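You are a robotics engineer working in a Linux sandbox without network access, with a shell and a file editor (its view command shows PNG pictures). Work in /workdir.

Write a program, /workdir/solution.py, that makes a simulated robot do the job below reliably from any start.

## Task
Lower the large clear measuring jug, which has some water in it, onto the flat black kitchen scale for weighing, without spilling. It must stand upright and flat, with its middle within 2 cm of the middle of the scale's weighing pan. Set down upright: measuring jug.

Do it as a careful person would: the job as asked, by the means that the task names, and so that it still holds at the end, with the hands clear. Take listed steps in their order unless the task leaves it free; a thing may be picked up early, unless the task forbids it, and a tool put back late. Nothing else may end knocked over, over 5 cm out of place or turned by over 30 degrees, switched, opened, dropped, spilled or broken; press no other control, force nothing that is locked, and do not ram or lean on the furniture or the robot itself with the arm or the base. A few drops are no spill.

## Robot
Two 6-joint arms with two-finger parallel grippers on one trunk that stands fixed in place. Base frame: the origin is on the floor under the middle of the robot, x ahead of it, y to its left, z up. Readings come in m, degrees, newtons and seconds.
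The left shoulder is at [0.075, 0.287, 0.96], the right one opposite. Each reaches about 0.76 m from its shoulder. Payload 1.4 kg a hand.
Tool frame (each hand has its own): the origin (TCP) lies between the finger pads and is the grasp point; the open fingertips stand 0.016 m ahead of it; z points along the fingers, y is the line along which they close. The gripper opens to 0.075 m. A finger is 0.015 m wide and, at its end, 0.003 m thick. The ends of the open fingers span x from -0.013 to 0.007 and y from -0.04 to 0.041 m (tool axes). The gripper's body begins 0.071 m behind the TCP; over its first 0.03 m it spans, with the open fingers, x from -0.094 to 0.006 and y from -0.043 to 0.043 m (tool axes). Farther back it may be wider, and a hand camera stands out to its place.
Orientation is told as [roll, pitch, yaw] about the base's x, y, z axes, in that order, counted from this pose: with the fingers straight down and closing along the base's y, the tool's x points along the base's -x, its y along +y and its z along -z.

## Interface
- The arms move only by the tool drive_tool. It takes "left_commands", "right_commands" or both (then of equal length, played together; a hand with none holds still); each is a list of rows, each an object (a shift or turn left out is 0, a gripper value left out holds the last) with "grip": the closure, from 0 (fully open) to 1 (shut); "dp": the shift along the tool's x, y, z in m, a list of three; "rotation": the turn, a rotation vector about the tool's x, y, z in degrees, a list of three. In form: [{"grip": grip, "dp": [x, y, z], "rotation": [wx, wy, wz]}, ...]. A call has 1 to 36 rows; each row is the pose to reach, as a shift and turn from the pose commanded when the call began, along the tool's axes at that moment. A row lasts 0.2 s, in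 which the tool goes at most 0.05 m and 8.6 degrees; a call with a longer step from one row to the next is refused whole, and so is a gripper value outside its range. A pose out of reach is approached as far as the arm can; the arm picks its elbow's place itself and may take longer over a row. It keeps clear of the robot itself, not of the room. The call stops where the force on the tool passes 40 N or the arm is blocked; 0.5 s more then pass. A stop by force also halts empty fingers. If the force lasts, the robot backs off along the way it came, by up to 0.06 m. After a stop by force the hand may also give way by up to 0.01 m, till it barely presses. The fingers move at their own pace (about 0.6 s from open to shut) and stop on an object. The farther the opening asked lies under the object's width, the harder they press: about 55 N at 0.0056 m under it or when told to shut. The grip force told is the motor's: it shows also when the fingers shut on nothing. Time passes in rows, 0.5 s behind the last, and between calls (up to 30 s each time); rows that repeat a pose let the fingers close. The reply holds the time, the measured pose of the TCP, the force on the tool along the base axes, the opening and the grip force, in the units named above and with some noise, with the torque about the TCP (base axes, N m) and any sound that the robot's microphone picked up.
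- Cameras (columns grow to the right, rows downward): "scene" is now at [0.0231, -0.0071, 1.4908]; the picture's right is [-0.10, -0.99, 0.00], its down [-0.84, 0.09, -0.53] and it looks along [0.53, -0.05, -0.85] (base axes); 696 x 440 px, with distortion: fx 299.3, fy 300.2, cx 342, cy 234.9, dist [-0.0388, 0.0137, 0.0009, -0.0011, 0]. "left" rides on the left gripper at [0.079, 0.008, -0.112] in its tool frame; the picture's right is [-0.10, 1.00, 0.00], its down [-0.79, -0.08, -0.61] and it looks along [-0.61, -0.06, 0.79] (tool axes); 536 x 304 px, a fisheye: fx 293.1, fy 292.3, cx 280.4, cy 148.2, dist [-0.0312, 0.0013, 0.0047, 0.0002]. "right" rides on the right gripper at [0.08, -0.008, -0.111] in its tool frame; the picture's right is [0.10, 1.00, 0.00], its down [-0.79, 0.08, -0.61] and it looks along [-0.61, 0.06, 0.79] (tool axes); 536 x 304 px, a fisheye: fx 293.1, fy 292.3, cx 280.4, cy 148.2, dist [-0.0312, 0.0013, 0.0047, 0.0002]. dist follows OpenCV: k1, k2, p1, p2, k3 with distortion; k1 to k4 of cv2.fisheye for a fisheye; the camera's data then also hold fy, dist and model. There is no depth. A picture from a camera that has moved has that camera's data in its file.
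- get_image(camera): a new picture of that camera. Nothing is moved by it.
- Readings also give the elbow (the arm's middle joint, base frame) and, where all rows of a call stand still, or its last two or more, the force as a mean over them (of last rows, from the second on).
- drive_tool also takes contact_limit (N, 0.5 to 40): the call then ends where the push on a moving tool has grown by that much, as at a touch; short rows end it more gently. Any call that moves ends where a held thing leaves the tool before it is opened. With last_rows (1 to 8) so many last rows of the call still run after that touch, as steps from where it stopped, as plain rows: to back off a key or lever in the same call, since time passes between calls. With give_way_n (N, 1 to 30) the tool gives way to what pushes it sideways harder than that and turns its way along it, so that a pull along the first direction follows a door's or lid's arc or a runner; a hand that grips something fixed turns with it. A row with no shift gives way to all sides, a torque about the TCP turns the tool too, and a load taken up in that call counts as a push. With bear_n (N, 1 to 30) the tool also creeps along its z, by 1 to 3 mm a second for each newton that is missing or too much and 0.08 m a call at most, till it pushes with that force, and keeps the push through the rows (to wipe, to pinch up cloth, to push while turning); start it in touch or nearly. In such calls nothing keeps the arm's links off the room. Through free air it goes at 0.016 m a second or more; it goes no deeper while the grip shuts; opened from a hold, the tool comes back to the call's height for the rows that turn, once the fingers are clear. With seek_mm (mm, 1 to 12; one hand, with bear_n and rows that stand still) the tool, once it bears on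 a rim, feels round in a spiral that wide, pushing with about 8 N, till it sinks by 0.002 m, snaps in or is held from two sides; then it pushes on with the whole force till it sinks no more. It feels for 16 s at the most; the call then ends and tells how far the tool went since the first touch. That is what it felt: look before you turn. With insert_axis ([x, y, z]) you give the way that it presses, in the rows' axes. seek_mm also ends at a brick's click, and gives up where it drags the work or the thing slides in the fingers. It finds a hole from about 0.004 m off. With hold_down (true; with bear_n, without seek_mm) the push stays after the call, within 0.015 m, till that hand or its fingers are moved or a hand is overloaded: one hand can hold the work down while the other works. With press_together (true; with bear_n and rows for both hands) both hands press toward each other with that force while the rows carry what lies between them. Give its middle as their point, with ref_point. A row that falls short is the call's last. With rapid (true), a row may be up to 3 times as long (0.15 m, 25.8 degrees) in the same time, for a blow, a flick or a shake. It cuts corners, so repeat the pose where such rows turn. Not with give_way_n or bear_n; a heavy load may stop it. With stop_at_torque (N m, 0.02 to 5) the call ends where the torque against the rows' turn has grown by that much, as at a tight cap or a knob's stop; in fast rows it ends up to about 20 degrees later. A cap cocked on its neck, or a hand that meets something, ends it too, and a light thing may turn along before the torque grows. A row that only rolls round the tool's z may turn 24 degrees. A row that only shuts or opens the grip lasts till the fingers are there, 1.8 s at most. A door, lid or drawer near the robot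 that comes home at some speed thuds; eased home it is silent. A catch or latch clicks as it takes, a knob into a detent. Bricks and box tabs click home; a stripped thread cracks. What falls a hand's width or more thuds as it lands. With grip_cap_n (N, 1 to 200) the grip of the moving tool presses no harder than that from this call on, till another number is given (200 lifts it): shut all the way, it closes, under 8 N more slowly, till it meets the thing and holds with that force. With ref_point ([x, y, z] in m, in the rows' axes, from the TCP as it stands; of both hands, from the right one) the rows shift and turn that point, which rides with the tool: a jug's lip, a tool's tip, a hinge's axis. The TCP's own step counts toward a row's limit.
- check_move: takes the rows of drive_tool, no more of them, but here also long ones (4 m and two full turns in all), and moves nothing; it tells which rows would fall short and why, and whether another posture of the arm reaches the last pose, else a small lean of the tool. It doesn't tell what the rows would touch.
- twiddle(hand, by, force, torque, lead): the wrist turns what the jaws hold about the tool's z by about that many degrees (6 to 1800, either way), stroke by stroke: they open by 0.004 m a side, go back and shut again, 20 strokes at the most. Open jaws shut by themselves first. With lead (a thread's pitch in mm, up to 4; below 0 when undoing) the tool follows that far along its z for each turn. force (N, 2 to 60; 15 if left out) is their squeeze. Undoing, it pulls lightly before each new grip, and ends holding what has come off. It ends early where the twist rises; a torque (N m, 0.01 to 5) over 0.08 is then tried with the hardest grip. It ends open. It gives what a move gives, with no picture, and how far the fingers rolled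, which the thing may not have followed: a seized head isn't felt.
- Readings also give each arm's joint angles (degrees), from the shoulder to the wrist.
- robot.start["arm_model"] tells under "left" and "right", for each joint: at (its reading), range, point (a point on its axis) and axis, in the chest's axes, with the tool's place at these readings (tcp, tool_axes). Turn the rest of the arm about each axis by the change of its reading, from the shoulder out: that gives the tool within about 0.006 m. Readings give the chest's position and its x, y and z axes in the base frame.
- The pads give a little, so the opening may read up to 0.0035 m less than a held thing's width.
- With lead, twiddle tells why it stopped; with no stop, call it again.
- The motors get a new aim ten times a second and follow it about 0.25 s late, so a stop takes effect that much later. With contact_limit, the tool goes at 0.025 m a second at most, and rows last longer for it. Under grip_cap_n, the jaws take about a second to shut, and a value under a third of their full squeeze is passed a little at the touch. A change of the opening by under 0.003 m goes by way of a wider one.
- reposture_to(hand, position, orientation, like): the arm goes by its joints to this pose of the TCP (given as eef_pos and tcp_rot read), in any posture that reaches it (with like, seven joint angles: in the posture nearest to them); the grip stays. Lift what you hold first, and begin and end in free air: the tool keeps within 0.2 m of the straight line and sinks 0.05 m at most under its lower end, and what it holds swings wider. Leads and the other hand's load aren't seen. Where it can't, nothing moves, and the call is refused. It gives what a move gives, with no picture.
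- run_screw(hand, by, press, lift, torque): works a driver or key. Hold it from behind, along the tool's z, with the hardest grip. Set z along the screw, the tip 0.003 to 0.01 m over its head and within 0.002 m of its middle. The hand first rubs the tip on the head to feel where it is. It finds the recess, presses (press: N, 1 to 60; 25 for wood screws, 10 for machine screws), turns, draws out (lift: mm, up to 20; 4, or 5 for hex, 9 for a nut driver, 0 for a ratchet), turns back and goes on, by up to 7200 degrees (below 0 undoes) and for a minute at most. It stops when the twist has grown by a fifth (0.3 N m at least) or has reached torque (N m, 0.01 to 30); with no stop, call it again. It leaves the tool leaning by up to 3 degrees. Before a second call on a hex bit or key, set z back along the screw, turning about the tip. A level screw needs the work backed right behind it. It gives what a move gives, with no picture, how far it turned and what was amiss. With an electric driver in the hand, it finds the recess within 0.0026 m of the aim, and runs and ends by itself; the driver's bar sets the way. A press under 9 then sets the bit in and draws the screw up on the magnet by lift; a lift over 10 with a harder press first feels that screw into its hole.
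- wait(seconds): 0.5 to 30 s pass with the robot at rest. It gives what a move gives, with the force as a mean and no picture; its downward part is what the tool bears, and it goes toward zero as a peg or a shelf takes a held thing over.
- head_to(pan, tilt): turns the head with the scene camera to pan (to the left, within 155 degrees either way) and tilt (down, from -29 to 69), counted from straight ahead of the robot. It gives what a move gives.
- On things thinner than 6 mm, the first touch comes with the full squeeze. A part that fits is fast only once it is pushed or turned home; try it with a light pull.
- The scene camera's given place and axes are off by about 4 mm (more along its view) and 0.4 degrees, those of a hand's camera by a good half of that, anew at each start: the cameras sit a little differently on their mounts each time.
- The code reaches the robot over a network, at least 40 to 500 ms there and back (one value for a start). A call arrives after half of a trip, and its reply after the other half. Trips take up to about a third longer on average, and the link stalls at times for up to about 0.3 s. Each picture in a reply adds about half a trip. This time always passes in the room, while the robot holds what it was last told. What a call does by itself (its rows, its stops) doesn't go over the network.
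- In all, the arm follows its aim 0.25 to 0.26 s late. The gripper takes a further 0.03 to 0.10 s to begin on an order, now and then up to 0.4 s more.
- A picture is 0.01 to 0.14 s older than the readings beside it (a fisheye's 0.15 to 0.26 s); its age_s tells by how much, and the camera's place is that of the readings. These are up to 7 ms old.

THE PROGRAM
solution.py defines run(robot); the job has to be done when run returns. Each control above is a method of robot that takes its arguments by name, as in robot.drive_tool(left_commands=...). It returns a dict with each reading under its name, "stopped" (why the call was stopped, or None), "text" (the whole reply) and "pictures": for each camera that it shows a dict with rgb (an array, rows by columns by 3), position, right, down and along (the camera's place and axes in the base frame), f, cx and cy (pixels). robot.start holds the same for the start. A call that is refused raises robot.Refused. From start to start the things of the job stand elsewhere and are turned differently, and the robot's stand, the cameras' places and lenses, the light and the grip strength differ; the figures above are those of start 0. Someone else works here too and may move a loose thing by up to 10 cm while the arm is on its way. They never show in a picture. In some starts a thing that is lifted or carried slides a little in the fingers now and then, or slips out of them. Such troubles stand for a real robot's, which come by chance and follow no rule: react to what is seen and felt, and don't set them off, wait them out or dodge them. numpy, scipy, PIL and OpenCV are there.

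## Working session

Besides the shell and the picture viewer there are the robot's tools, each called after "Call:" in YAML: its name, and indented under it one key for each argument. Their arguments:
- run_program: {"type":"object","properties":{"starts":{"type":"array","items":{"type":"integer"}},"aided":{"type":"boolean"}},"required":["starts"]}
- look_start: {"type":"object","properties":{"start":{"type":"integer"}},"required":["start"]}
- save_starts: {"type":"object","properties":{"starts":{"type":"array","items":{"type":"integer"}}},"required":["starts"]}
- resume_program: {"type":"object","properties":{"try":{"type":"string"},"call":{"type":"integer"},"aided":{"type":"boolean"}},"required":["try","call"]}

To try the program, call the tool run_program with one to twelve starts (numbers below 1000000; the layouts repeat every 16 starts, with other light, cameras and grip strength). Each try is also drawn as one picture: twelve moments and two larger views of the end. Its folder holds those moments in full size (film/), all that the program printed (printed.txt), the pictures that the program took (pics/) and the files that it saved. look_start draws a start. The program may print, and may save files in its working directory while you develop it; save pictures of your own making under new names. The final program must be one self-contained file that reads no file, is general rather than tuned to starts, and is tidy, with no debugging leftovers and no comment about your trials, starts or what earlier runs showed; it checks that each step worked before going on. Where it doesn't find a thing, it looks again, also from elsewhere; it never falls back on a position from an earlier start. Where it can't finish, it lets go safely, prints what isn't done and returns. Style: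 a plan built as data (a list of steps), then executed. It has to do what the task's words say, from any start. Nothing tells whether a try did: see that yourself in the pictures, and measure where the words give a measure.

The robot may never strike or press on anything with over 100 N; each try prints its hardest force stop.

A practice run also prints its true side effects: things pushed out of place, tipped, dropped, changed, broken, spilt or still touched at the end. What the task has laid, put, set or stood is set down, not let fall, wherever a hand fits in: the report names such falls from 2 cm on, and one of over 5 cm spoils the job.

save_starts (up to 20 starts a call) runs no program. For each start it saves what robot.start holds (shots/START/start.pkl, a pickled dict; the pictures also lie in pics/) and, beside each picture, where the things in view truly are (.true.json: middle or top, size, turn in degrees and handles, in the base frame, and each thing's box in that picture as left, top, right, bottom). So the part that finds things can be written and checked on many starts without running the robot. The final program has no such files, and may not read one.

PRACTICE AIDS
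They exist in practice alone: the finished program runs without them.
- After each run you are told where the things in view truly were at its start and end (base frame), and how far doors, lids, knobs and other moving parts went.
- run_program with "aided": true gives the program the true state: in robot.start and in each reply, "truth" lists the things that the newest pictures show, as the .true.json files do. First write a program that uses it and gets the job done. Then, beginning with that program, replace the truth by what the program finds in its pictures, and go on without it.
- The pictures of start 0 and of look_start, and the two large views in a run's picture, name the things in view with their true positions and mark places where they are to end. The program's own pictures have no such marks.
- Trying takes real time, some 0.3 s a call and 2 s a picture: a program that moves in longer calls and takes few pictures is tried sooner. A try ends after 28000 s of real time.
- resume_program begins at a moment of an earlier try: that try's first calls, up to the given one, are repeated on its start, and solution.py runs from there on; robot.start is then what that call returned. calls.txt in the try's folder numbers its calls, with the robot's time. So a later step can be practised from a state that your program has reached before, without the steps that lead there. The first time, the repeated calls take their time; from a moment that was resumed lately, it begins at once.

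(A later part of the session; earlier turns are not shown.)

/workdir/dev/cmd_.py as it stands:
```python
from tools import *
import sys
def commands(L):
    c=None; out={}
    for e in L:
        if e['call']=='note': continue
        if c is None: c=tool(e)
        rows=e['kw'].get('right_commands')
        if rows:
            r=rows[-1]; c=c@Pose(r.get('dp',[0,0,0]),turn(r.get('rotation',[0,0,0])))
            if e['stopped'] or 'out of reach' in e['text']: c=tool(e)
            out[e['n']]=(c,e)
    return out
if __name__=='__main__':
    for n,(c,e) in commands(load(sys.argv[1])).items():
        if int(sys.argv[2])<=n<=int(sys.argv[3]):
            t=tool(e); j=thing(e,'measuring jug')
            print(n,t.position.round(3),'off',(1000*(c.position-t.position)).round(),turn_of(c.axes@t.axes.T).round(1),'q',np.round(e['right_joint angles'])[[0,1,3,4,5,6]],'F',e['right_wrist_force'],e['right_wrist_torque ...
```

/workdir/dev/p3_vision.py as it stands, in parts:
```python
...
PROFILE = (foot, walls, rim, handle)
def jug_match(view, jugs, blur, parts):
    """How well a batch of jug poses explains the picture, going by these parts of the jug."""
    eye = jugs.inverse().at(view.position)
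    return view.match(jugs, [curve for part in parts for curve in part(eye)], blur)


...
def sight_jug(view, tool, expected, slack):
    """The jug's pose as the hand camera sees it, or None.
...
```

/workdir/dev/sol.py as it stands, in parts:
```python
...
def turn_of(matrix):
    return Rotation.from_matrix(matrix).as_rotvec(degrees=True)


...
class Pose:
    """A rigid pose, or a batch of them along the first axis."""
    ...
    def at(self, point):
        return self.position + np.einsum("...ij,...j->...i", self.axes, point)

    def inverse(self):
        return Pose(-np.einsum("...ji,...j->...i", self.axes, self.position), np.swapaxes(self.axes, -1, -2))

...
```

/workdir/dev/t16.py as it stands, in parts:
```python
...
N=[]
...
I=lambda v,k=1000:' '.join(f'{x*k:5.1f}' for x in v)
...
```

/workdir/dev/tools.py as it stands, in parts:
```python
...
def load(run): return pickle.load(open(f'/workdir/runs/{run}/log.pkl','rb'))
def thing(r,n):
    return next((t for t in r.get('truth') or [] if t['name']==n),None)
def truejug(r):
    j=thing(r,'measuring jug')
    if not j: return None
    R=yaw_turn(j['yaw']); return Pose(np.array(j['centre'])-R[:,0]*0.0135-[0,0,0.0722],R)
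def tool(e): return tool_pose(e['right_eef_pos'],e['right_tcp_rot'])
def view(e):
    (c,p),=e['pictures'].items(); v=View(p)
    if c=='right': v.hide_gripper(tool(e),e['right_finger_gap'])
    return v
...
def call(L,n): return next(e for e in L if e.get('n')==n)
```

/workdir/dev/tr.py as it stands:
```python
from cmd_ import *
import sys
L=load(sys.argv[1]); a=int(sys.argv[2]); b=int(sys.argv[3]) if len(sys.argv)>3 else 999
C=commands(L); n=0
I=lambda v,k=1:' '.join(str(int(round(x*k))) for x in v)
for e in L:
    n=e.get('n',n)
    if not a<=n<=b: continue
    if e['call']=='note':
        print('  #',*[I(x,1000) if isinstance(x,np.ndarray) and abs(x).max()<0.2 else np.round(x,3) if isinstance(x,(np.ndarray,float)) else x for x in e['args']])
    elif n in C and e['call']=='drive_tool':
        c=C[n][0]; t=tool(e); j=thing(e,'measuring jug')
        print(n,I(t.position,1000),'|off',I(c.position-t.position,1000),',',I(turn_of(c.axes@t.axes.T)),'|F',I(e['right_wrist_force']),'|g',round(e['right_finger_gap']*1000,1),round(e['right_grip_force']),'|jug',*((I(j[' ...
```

View /workdir/pics/z.png

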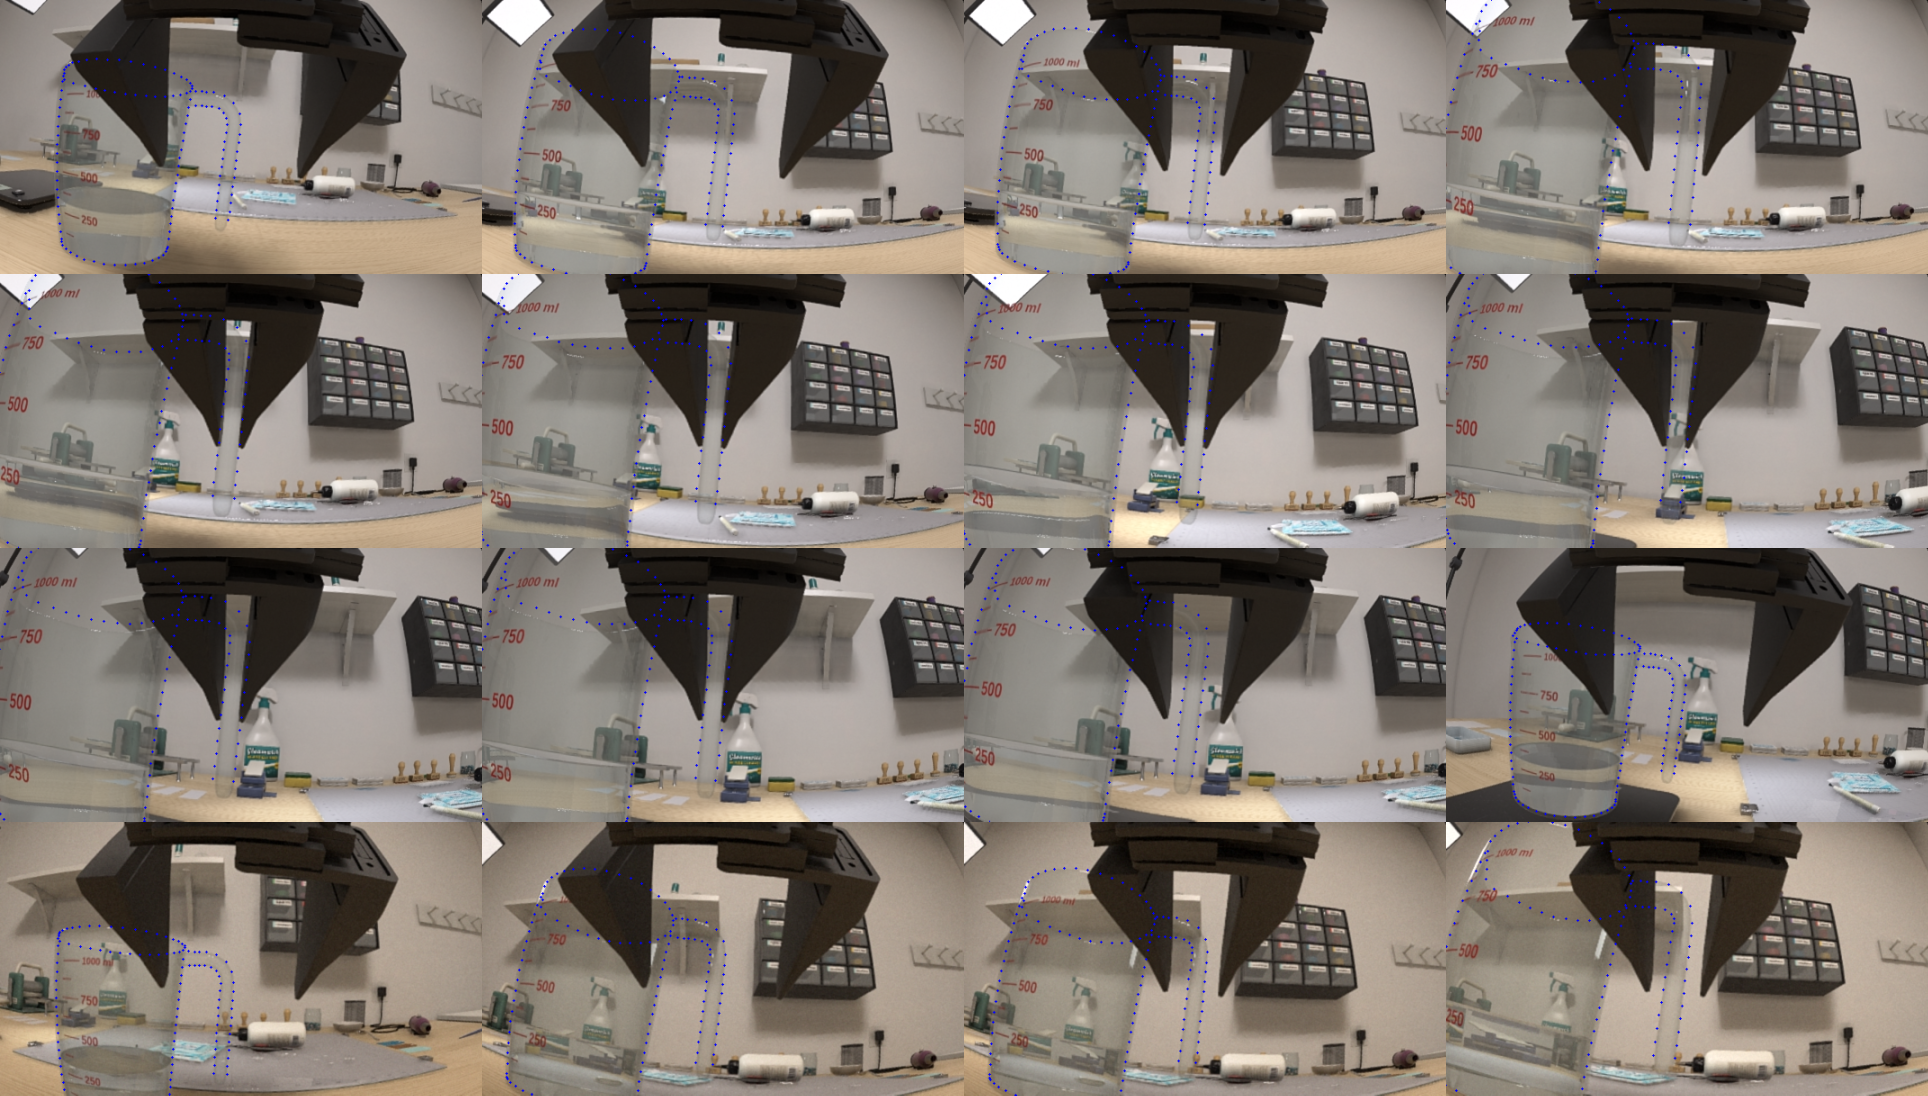

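```bash
cd /workdir/dev; cat e5.py | head -60; python3 tr.py 015_start4 14 90; echo; python3 tr.py 012_start1 17 52
```

```text
def run(robot):
    arm=Arm(robot,'right'); arm.command=Pose([0.6649857642867486, -0.1781861878376662, 0.9577199038616285],[[-0.06060244273569786, 0.006581157412732249, 0.9981402868843514], [0.012105829645007808, 0.9999095633669373, -0.00585781323929462], [-0.9980885696285037, 0.011728318483450429, -0.060676632425326935]])
    G=Pose([0.6559, -0.1788, 0.8847],[[-0.15308991708014658, 4.891756213034823e-06, 0.9882122632635483], [-0.02233340362158425, 0.9997445746705846, -0.0034647509877817027], [-0.987959865769389, -0.022600561780686954, -0.1530507047880803]]).shifted(0.036*UP)
    E=Pose(G.position+[0.05,0.228,0],yaw_turn(4)@G.axes)
    def show(t): print(t,arm.pose.position.round(3),(1000*(arm.command.position-arm.pose.position)).round(),round(float(arm.command.angle(arm.pose)),1))
    try:
        for i in range(3): arm.steer(G,0.5,speed=0.04,rest=0); show('lift')
        for i in range(9): arm.steer(G.toward(E,(i+1)/9),speed=0.08,rest=0); show('carry')
        for n in (3,4,5,8,14): arm.move(arm.command,rest=n-1); show(f'still{n}')
        for n in (2,3,4,5,8): arm.move(arm.command.shifted(0.002*n*UP*0.99),speed=0.01,rest=0); show(f'up{n}')
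    except Setback as e: print('SETBACK',e); show('end')

  # grip at 97 2 79
18 471 -160 866 |off 0 1 -2 , 0 0 0 |F -2 -1 2 |g 9.7 33 |jug 475 -82 853 -89 0 
19 471 -160 866 |off 0 1 -2 , 0 0 0 |F -2 -1 1 |g 9.7 59 |jug 475 -82 853 -89 0 
22 463 -163 878 |off 8 4 15 , 1 -3 0 |F 0 0 0 |g 9.7 59 |jug 467 -87 855 -85 3 
23 462 -165 882 |off 15 8 30 , 4 -6 0 |F 2 2 -7 |g 9.7 59 |jug 465 -88 857 -85 4 
24 463 -165 884 |off 21 11 44 , 6 -8 -1 |F 0 -1 -7 |g 9.7 59 |jug 466 -88 859 -85 4 
25 469 -163 893 |off 21 12 49 , 7 -9 -1 |F 0 0 -7 |g 9.7 58 |jug 473 -85 869 -86 3 
26 471 -161 898 |off 21 12 51 , 7 -9 -1 |F 1 -1 -7 |g 9.7 60 |jug 476 -83 875 -86 3 
29 505 -119 913 |off 16 12 40 , 6 -7 0 |F -3 -2 -3 |g 9.7 59 |jug 508 -41 892 -84 4 
30 527 -78 900 |off 17 14 43 , 7 -7 -1 |F -3 -2 -3 |g 9.7 59 |jug 526 -1 877 -82 3 
33 557 -37 901 |off 17 15 43 , 7 -7 0 |F -4 -3 -4 |g 9.7 59 |jug 554 41 878 -80 3 
34 588 7 899 |off 16 15 46 , 7 -7 0 |F -5 -5 -5 |g 9.7 59 |jug 581 85 875 -78 3 
37 617 50 899 |off 15 14 49 , 7 -7 0 |F -7 -6 -4 |g 9.7 59 |jug 607 128 875 -76 3 
40 617 50 899 |off 14 13 51 , 7 -7 0 |F -6 -3 -4 |g 9.7 59 |jug 607 128 875 -76 3 
41 617 49 900 |off 13 13 53 , 7 -7 0 |F -1 -2 -4 |g 9.7 59 |jug 606 127 874 -76 3 
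42 618 50 898 |off 11 11 39 , 7 -6 0 |F 0 0 -1 |g 9.7 59 |jug 607 128 874 -76 4 
43 619 51 896 |off 7 9 22 , 5 -4 0 |F -2 -1 1 |g 9.7 59 |jug 610 131 874 -76 5 
44 619 51 895 |off 2 4 6 , 1 -1 0 |F 1 0 1 |g 9.7 59 |jug 610 131 874 -76 5 
45 618 50 894 |off -3 -2 -10 , -2 1 0 |F -4 -4 1 |g 9.7 59 |jug 610 130 874 -76 4 
48 616 48 889 |off 0 1 -5 , 0 0 0 |F -6 -5 0 |g 16.2 0 |jug 613 130 870 -77 0 
49 616 48 888 |off 0 1 -4 , 0 0 0 |F -4 -3 0 |g 28.4 0 |jug 613 130 870 -77 0 
51 537 34 876 |off 0 1 8 , 1 -1 0 |F 4 4 -2 |g 28.4 0 |jug 613 130 870 -77 0 
52 537 34 877 |off 0 1 7 , 1 -1 0 |F 3 4 -2 |g 74.9 0 |jug 613 130 870 -77 0 
```

```bash
cd /workdir/dev; python3 tr.py 009_start13 20 50; cat cmd_.py
```

```text
  # find_jug [   0.569   -0.281 -135.216] 1.398 1.279
  # refine tcp err -2 -14 3 rot [ 1.384 -0.675 -1.282] 1.134 0.78
22 488 -354 883 |off -2 4 -3 , 1 1 0 |F 0 -1 2 |g 75.0 0 |jug 554 -283 852 -136 0 
  # refine tcp err -4 -1 -2 rot [ 1.014 -0.887 -0.32 ] 0.828 1.091
24 487 -354 882 |off -2 4 -2 , 1 1 0 |F 1 -2 2 |g 50.0 0 |jug 554 -283 852 -136 0 
25 514 -314 878 |off 1 0 -2 , 0 0 0 |F 2 -2 1 |g 50.0 0 |jug 554 -283 852 -136 0 
26 515 -316 878 |off 2 -1 -1 , 0 0 0 |F -3 1 -1 |g 50.0 0 |jug 554 -283 852 -136 0 
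27 518 -318 880 |off 0 -1 -3 , 0 0 0 |F -3 2 1 |g 50.0 0 |jug 554 -283 852 -136 0 
28 517 -318 879 |off 0 -2 -3 , 0 0 0 |F -1 -1 1 |g 50.0 0 |jug 554 -283 852 -136 0 
  # grip at 74 0 104
31 518 -318 878 |off -1 -1 -3 , 0 0 0 |F -1 0 0 |g 20.9 6 |jug 553 -282 852 -138 0 
32 518 -319 879 |off -1 0 -3 , 0 0 0 |F -3 2 1 |g 20.4 53 |jug 553 -282 852 -138 0 
35 510 -318 885 |off 7 0 18 , 0 -2 0 |F 0 0 -5 |g 20.4 53 |jug 544 -283 856 -138 3 
36 506 -318 891 |off 16 1 34 , 0 -7 2 |F -1 1 -9 |g 20.3 54 |jug 539 -283 860 -139 5 
37 514 -320 903 |off 17 3 39 , 1 -8 3 |F 1 0 -6 |g 20.3 53 |jug 549 -284 874 -139 3 
38 517 -318 909 |off 17 3 41 , 0 -9 3 |F -1 1 -7 |g 20.3 53 |jug 551 -281 880 -138 2 
41 541 -272 951 |off -2 2 3 , 0 0 0 |F 4 -2 0 |g 0.0 41 |jug 559 -257 852 -140 0 
42 541 -272 951 |off 0 0 0 , 0 0 0 |F 0 0 0 |g 0.0 41 |jug 559 -257 852 -140 0 stopped in row 1 (right hand): the held thing left the tool;
from tools import *
import sys
def commands(L):
    c=None; out={}
    for e in L:
        if e['call']=='note': continue
        if c is None: c=tool(e)
        rows=e['kw'].get('right_commands')
        if rows:
            r=rows[-1]; c=c@Pose(r.get('dp',[0,0,0]),turn(r.get('rotation',[0,0,0])))
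            if e['stopped'] or 'out of reach' in e['text']: c=tool(e)
            out[e['n']]=(c,e)
    return out
if __name__=='__main__':
    for n,(c,e) in commands(load(sys.argv[1])).items():
        if int(sys.argv[2])<=n<=int(sys.argv[3]):
            t=tool(e); j=thing(e,'measuring jug')
            print(n,t.position.round(3),'off',(1000*(c.position-t.position)).round(),turn_of(c.axes@t.axes.T).round(1),'q',np.round(e['right_joint angles'])[[0,1,3,4,5,6]],'F',e['right_wrist_force'],e['right_wrist_torque'],j and (j['centre'],j['tilt']))
```

```bash
cd /workdir/dev; cat > t17.py <<'E'
from t16 import *
FREE=np.r_[[0.01]*3,[3.5]*3]; NEAR=np.r_[[0.005]*3,[2]*3]; CLOSE=np.array([0.002,0.003,0.002,1.5,1,1.5]); HELD=np.array([0.012,0.0003,0.004,0.5,4,0.5])
for run in sys.argv[1:]:
    L=load(run); S=[e for e in L if e['call']=='get_image' and 'right' in e['pictures']]
    print(run); j=truejug([e for e in L if e['call']=='get_image'][0]); H0=None
    for i,e in enumerate(S):
        v=view(e); T=tool(e); held=e['right_finger_gap']<0.014
        if H0 is not None and not held: break
        N.clear(); s=sight_jug(v,T,T@H0 if H0 is not None else j,HELD if H0 is not None else CLOSE if held else FREE if i==0 else NEAR)
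        a,k=N[0]; j=k['jug']; H=T.inverse()@j; J=Pose(j.position[None],j.axes[None])
        tr=thing(e,'measuring jug') or thing(call(L,e['n']+1),'measuring jug')
        if held and H0 is None: H0=H; ih0=T.inverse()@truejug(e if thing(e,'measuring jug') else call(L,e['n']+1))
        if held:
            est=T@ih0@H0.inverse()@H; rigid=T@ih0; d=H0.inverse()@H
            print(' ',e['n'],'slide',I(d.position),I(turn_of(d.axes),1),'| err',I(est.at(np.array([0.0135,0,0.0722]))-tr['centre']),'rigid',I(rigid.at(np.array([0.0135,0,0.0722]))-tr['centre']),'tilt %.1f true'%est.tilt,tr['tilt'],'| marks %.2f'%a[3],'%.2f'%jug_match(v,J,1.2,PROFILE)[0])
E
python3 t17.py 012_start1 012_start13 012_start10 012_start4
```

```text
012_start1
  20 slide   0.0   0.0   0.0   0.0   0.0   0.0 | err   0.0   0.0  -0.0 rigid   0.0   0.0   0.0 tilt 0.0 true 0 | marks 0.27 0.27
  27 slide   0.9   9.7  -3.7   5.3  -0.5  -0.1 | err   1.9   0.3   5.7 rigid  -1.1   0.5   9.6 tilt 4.9 true 3 | marks 0.29 0.27
  31 slide   0.3   7.0  -5.5   3.9  -0.2   0.0 | err   2.1   1.2   3.9 rigid   0.0   1.0   9.5 tilt 4.1 true 3 | marks 0.31 0.25
  35 slide   0.5   4.1  -7.5   2.2  -0.4   0.1 | err   2.0   0.6   3.8 rigid   0.7   0.3  11.2 tilt 1.9 true 3 | marks 0.27 0.26
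  38 slide   1.1   9.0  -4.7   4.7  -0.6  -0.1 | err   3.6   0.0   6.8 rigid   0.5  -0.2  11.5 tilt 4.6 true 3 | marks 0.32 0.22
  46 slide   0.9   3.6  -7.6   1.9  -0.6   0.2 | err   1.2  -0.8   1.2 rigid  -0.3  -1.1   8.6 tilt 3.5 true 4 | marks 0.28 0.24
012_start13
  21 slide   0.0   0.0   0.0   0.0   0.0   0.0 | err  -0.0   0.0   0.0 rigid  -0.0   0.0   0.0 tilt 0.0 true 0 | marks 0.24 0.37
  28 slide   1.0   2.6   0.4   1.2  -0.6  -0.0 | err   2.0  -1.3   3.4 rigid   0.8  -1.0   2.8 tilt 0.9 true 0 | marks 0.27 0.38
  32 slide   1.0   2.5   0.3   1.2  -0.5  -0.0 | err   1.5  -1.5   3.3 rigid   0.6  -1.1   3.0 tilt 2.1 true 2 | marks 0.28 0.28
  36 slide   1.4   1.7  -0.5   0.3  -0.9  -0.1 | err   2.5  -1.7   2.7 rigid   1.2  -1.5   3.0 tilt 1.4 true 1 | marks 0.29 0.30
  40 slide   0.4   4.5   1.4   1.9  -0.1  -0.1 | err   3.9  -3.0   4.9 rigid   1.8  -3.1   3.5 tilt 2.1 true 1 | marks 0.29 0.21
  44 slide   0.7   0.4  -0.1   0.8  -0.4   0.1 | err   4.3  -4.0   6.3 rigid   4.8  -3.7   6.3 tilt 1.0 true 2 | marks 0.28 0.21
  50 slide   1.1  -1.5  -1.1  -0.5  -0.6   0.1 | err   3.3  -4.6   2.7 rigid   4.1  -4.2   3.7 tilt 0.9 true 1 | marks 0.27 0.21
012_start10
  20 slide   0.0   0.0   0.0   0.0   0.0   0.0 | err   0.0   0.0   0.0 rigid   0.0   0.0   0.0 tilt 0.0 true 0 | marks 0.41 0.43
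  26 slide   0.3   0.0  -0.1  -0.0  -0.3   0.0 | err   0.3   0.4   2.6 rigid   0.2   0.2   2.7 tilt 0.5 true 1 | marks 0.41 0.51
  30 slide  -0.2   0.7  -0.0   0.2   0.0   0.0 | err   0.5   0.4   1.5 rigid   0.1   0.3   1.6 tilt 1.1 true 1 | marks 0.43 0.45
  34 slide  -0.3   0.6  -0.6  -0.1   0.1   0.0 | err   1.2  -0.9   1.7 rigid   0.6  -1.2   2.3 tilt 0.3 true 1 | marks 0.44 0.38
  38 slide   0.8   1.5  -0.2   0.5  -0.6   0.0 | err   2.4  -2.6   3.1 rigid   1.5  -2.8   3.1 tilt 1.1 true 1 | marks 0.46 0.29
  42 slide  -0.1  -1.4  -1.8  -1.2   0.2   0.1 | err   1.2  -3.9   2.8 rigid   1.0  -3.8   4.6 tilt 1.3 true 1 | marks 0.47 0.14
  45 slide  -0.2  -1.5  -1.9  -1.2   0.1   0.3 | err   1.9  -3.4   4.4 rigid   1.9  -3.4   6.4 tilt 1.3 true 1 | marks 0.45 0.12
  52 slide  -0.6  -1.6  -1.9  -1.2   0.5   0.2 | err   1.8  -5.6   1.9 rigid   1.8  -5.5   3.9 tilt 0.7 true 1 | marks 0.45 0.09
012_start4
  22 slide   0.0   0.0   0.0   0.0   0.0   0.0 | err  -0.0   0.0  -0.0 rigid   0.0   0.0  -0.0 tilt 0.0 true 1 | marks 0.19 0.31
  28 slide   1.0   0.9   0.1   1.7  -0.5   0.2 | err   0.8   1.0   1.6 rigid   1.9   1.5   1.4 tilt 4.1 true 7 | marks 0.20 0.30
```

```bash
cd /workdir/dev; grep -v '^ ' ../runs/015_start4/trace.txt; grep -v '^ ' ../runs/014_start4/trace.txt; python3 tr.py 012_start4 8 28;  python3 tr.py 012_start10 8 30
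```

```text
lift [ 0.652 -0.182  0.901] [16.  6. 68.] 11.9
SETBACK stopped in row 2 (right hand): the arm was blocked; the commanded pose is now the measured one
end [ 0.65  -0.183  0.896] [0. 0. 0.] 0.0
  # refine tcp err 2 -6 -12 rot [ 1.318  1.652 -1.48 ] 0.922 1.559
10 617 -178 892 |off -2 0 -7 , 0 1 0 |F 0 0 3 |g 74.9 0 |jug 653 -98 852 -90 0 
11 616 -178 885 |off -3 -1 -6 , 0 1 0 |F 1 0 2 |g 74.9 0 |jug 653 -98 852 -90 0 
  # refine tcp err 3 2 2 rot [-1.146  2.617 -1.705] 0.683 1.261
13 615 -178 885 |off -2 -1 -6 , 0 1 0 |F -1 0 3 |g 27.7 0 |jug 653 -98 852 -90 0 
15 650 -179 884 |off 3 -1 -4 , 0 0 0 |F -6 -1 1 |g 27.7 0 |jug 654 -98 852 -89 0 
16 653 -178 884 |off 3 -1 -2 , 0 0 0 |F -5 -1 1 |g 27.7 0 |jug 655 -99 852 -87 0 
17 656 -179 884 |off 2 -1 0 , 0 -1 0 |F -5 -1 -2 |g 27.7 0 |jug 656 -99 852 -86 0 
  # grip at 96 4 90
20 656 -179 884 |off 2 -1 0 , 0 -1 0 |F -3 0 1 |g 10.6 27 |jug 657 -99 853 -86 0 
21 656 -179 885 |off 2 -1 -1 , 0 0 0 |F -4 -1 1 |g 10.2 48 |jug 657 -99 853 -86 1 
24 653 -179 890 |off 5 -1 22 , 1 -3 0 |F 0 1 -5 |g 9.9 48 |jug 653 -100 856 -86 3 
25 650 -181 895 |off 10 1 42 , 2 -6 0 |F 5 1 -3 |g 9.9 48 |jug 648 -103 858 -86 6 
26 650 -182 897 |off 14 4 60 , 4 -9 0 |F 2 1 -7 |g 9.9 47 |jug 647 -104 858 -85 6 
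27 650 -183 896 |off 0 0 0 , 0 0 0 |F -1 -1 0 |g 9.9 46 |jug 647 -106 859 -85 7 stopped in row 5 (right hand): the arm was blocked; the comm
  # refine tcp err 0 3 11 rot [-2.368 -2.58  -0.913] 0.902 1.352
10 393 -344 837 |off 2 0 1 , 0 0 0 |F -1 2 2 |g 75.0 0 |jug 431 -264 852 -90 0 
  # refine tcp err -5 4 -2 rot [ 0.099  0.307 -1.472] 0.766 0.921
12 395 -344 838 |off 1 0 0 , 0 0 0 |F -1 1 2 |g 27.8 0 |jug 431 -264 852 -90 0 
14 434 -345 835 |off 2 2 0 , 0 0 0 |F -4 -1 2 |g 27.8 0 |jug 434 -265 852 -87 0 
15 435 -345 835 |off 2 3 1 , 0 0 0 |F -4 -1 2 |g 27.8 0 |jug 435 -265 852 -85 0 
  # grip at 97 3 71
18 436 -343 836 |off 1 1 0 , 0 0 0 |F -3 1 0 |g 9.8 34 |jug 435 -265 853 -85 0 
19 436 -343 836 |off 1 1 0 , 0 0 0 |F -4 0 1 |g 9.7 59 |jug 435 -265 853 -85 0 
22 421 -342 844 |off 16 1 21 , 1 -5 0 |F 0 -1 -8 |g 9.7 59 |jug 421 -266 857 -85 5 
23 427 -344 856 |off 23 2 31 , 2 -7 0 |F 1 0 -8 |g 9.7 59 |jug 426 -267 869 -85 4 
24 433 -344 865 |off 24 3 35 , 2 -8 0 |F -1 2 -8 |g 9.7 59 |jug 432 -265 879 -85 2 
25 437 -344 871 |off 23 4 35 , 2 -8 1 |F 0 0 -6 |g 9.7 59 |jug 436 -266 885 -85 1 
28 453 -302 874 |off 26 6 34 , 2 -7 0 |F -5 0 -3 |g 9.7 59 |jug 449 -225 888 -83 1 
29 476 -260 873 |off 25 9 33 , 3 -7 0 |F -4 -2 -4 |g 9.7 59 |jug 471 -182 887 -83 1 grep: ../runs/014_start4/trace.txt: No such file or directory
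```

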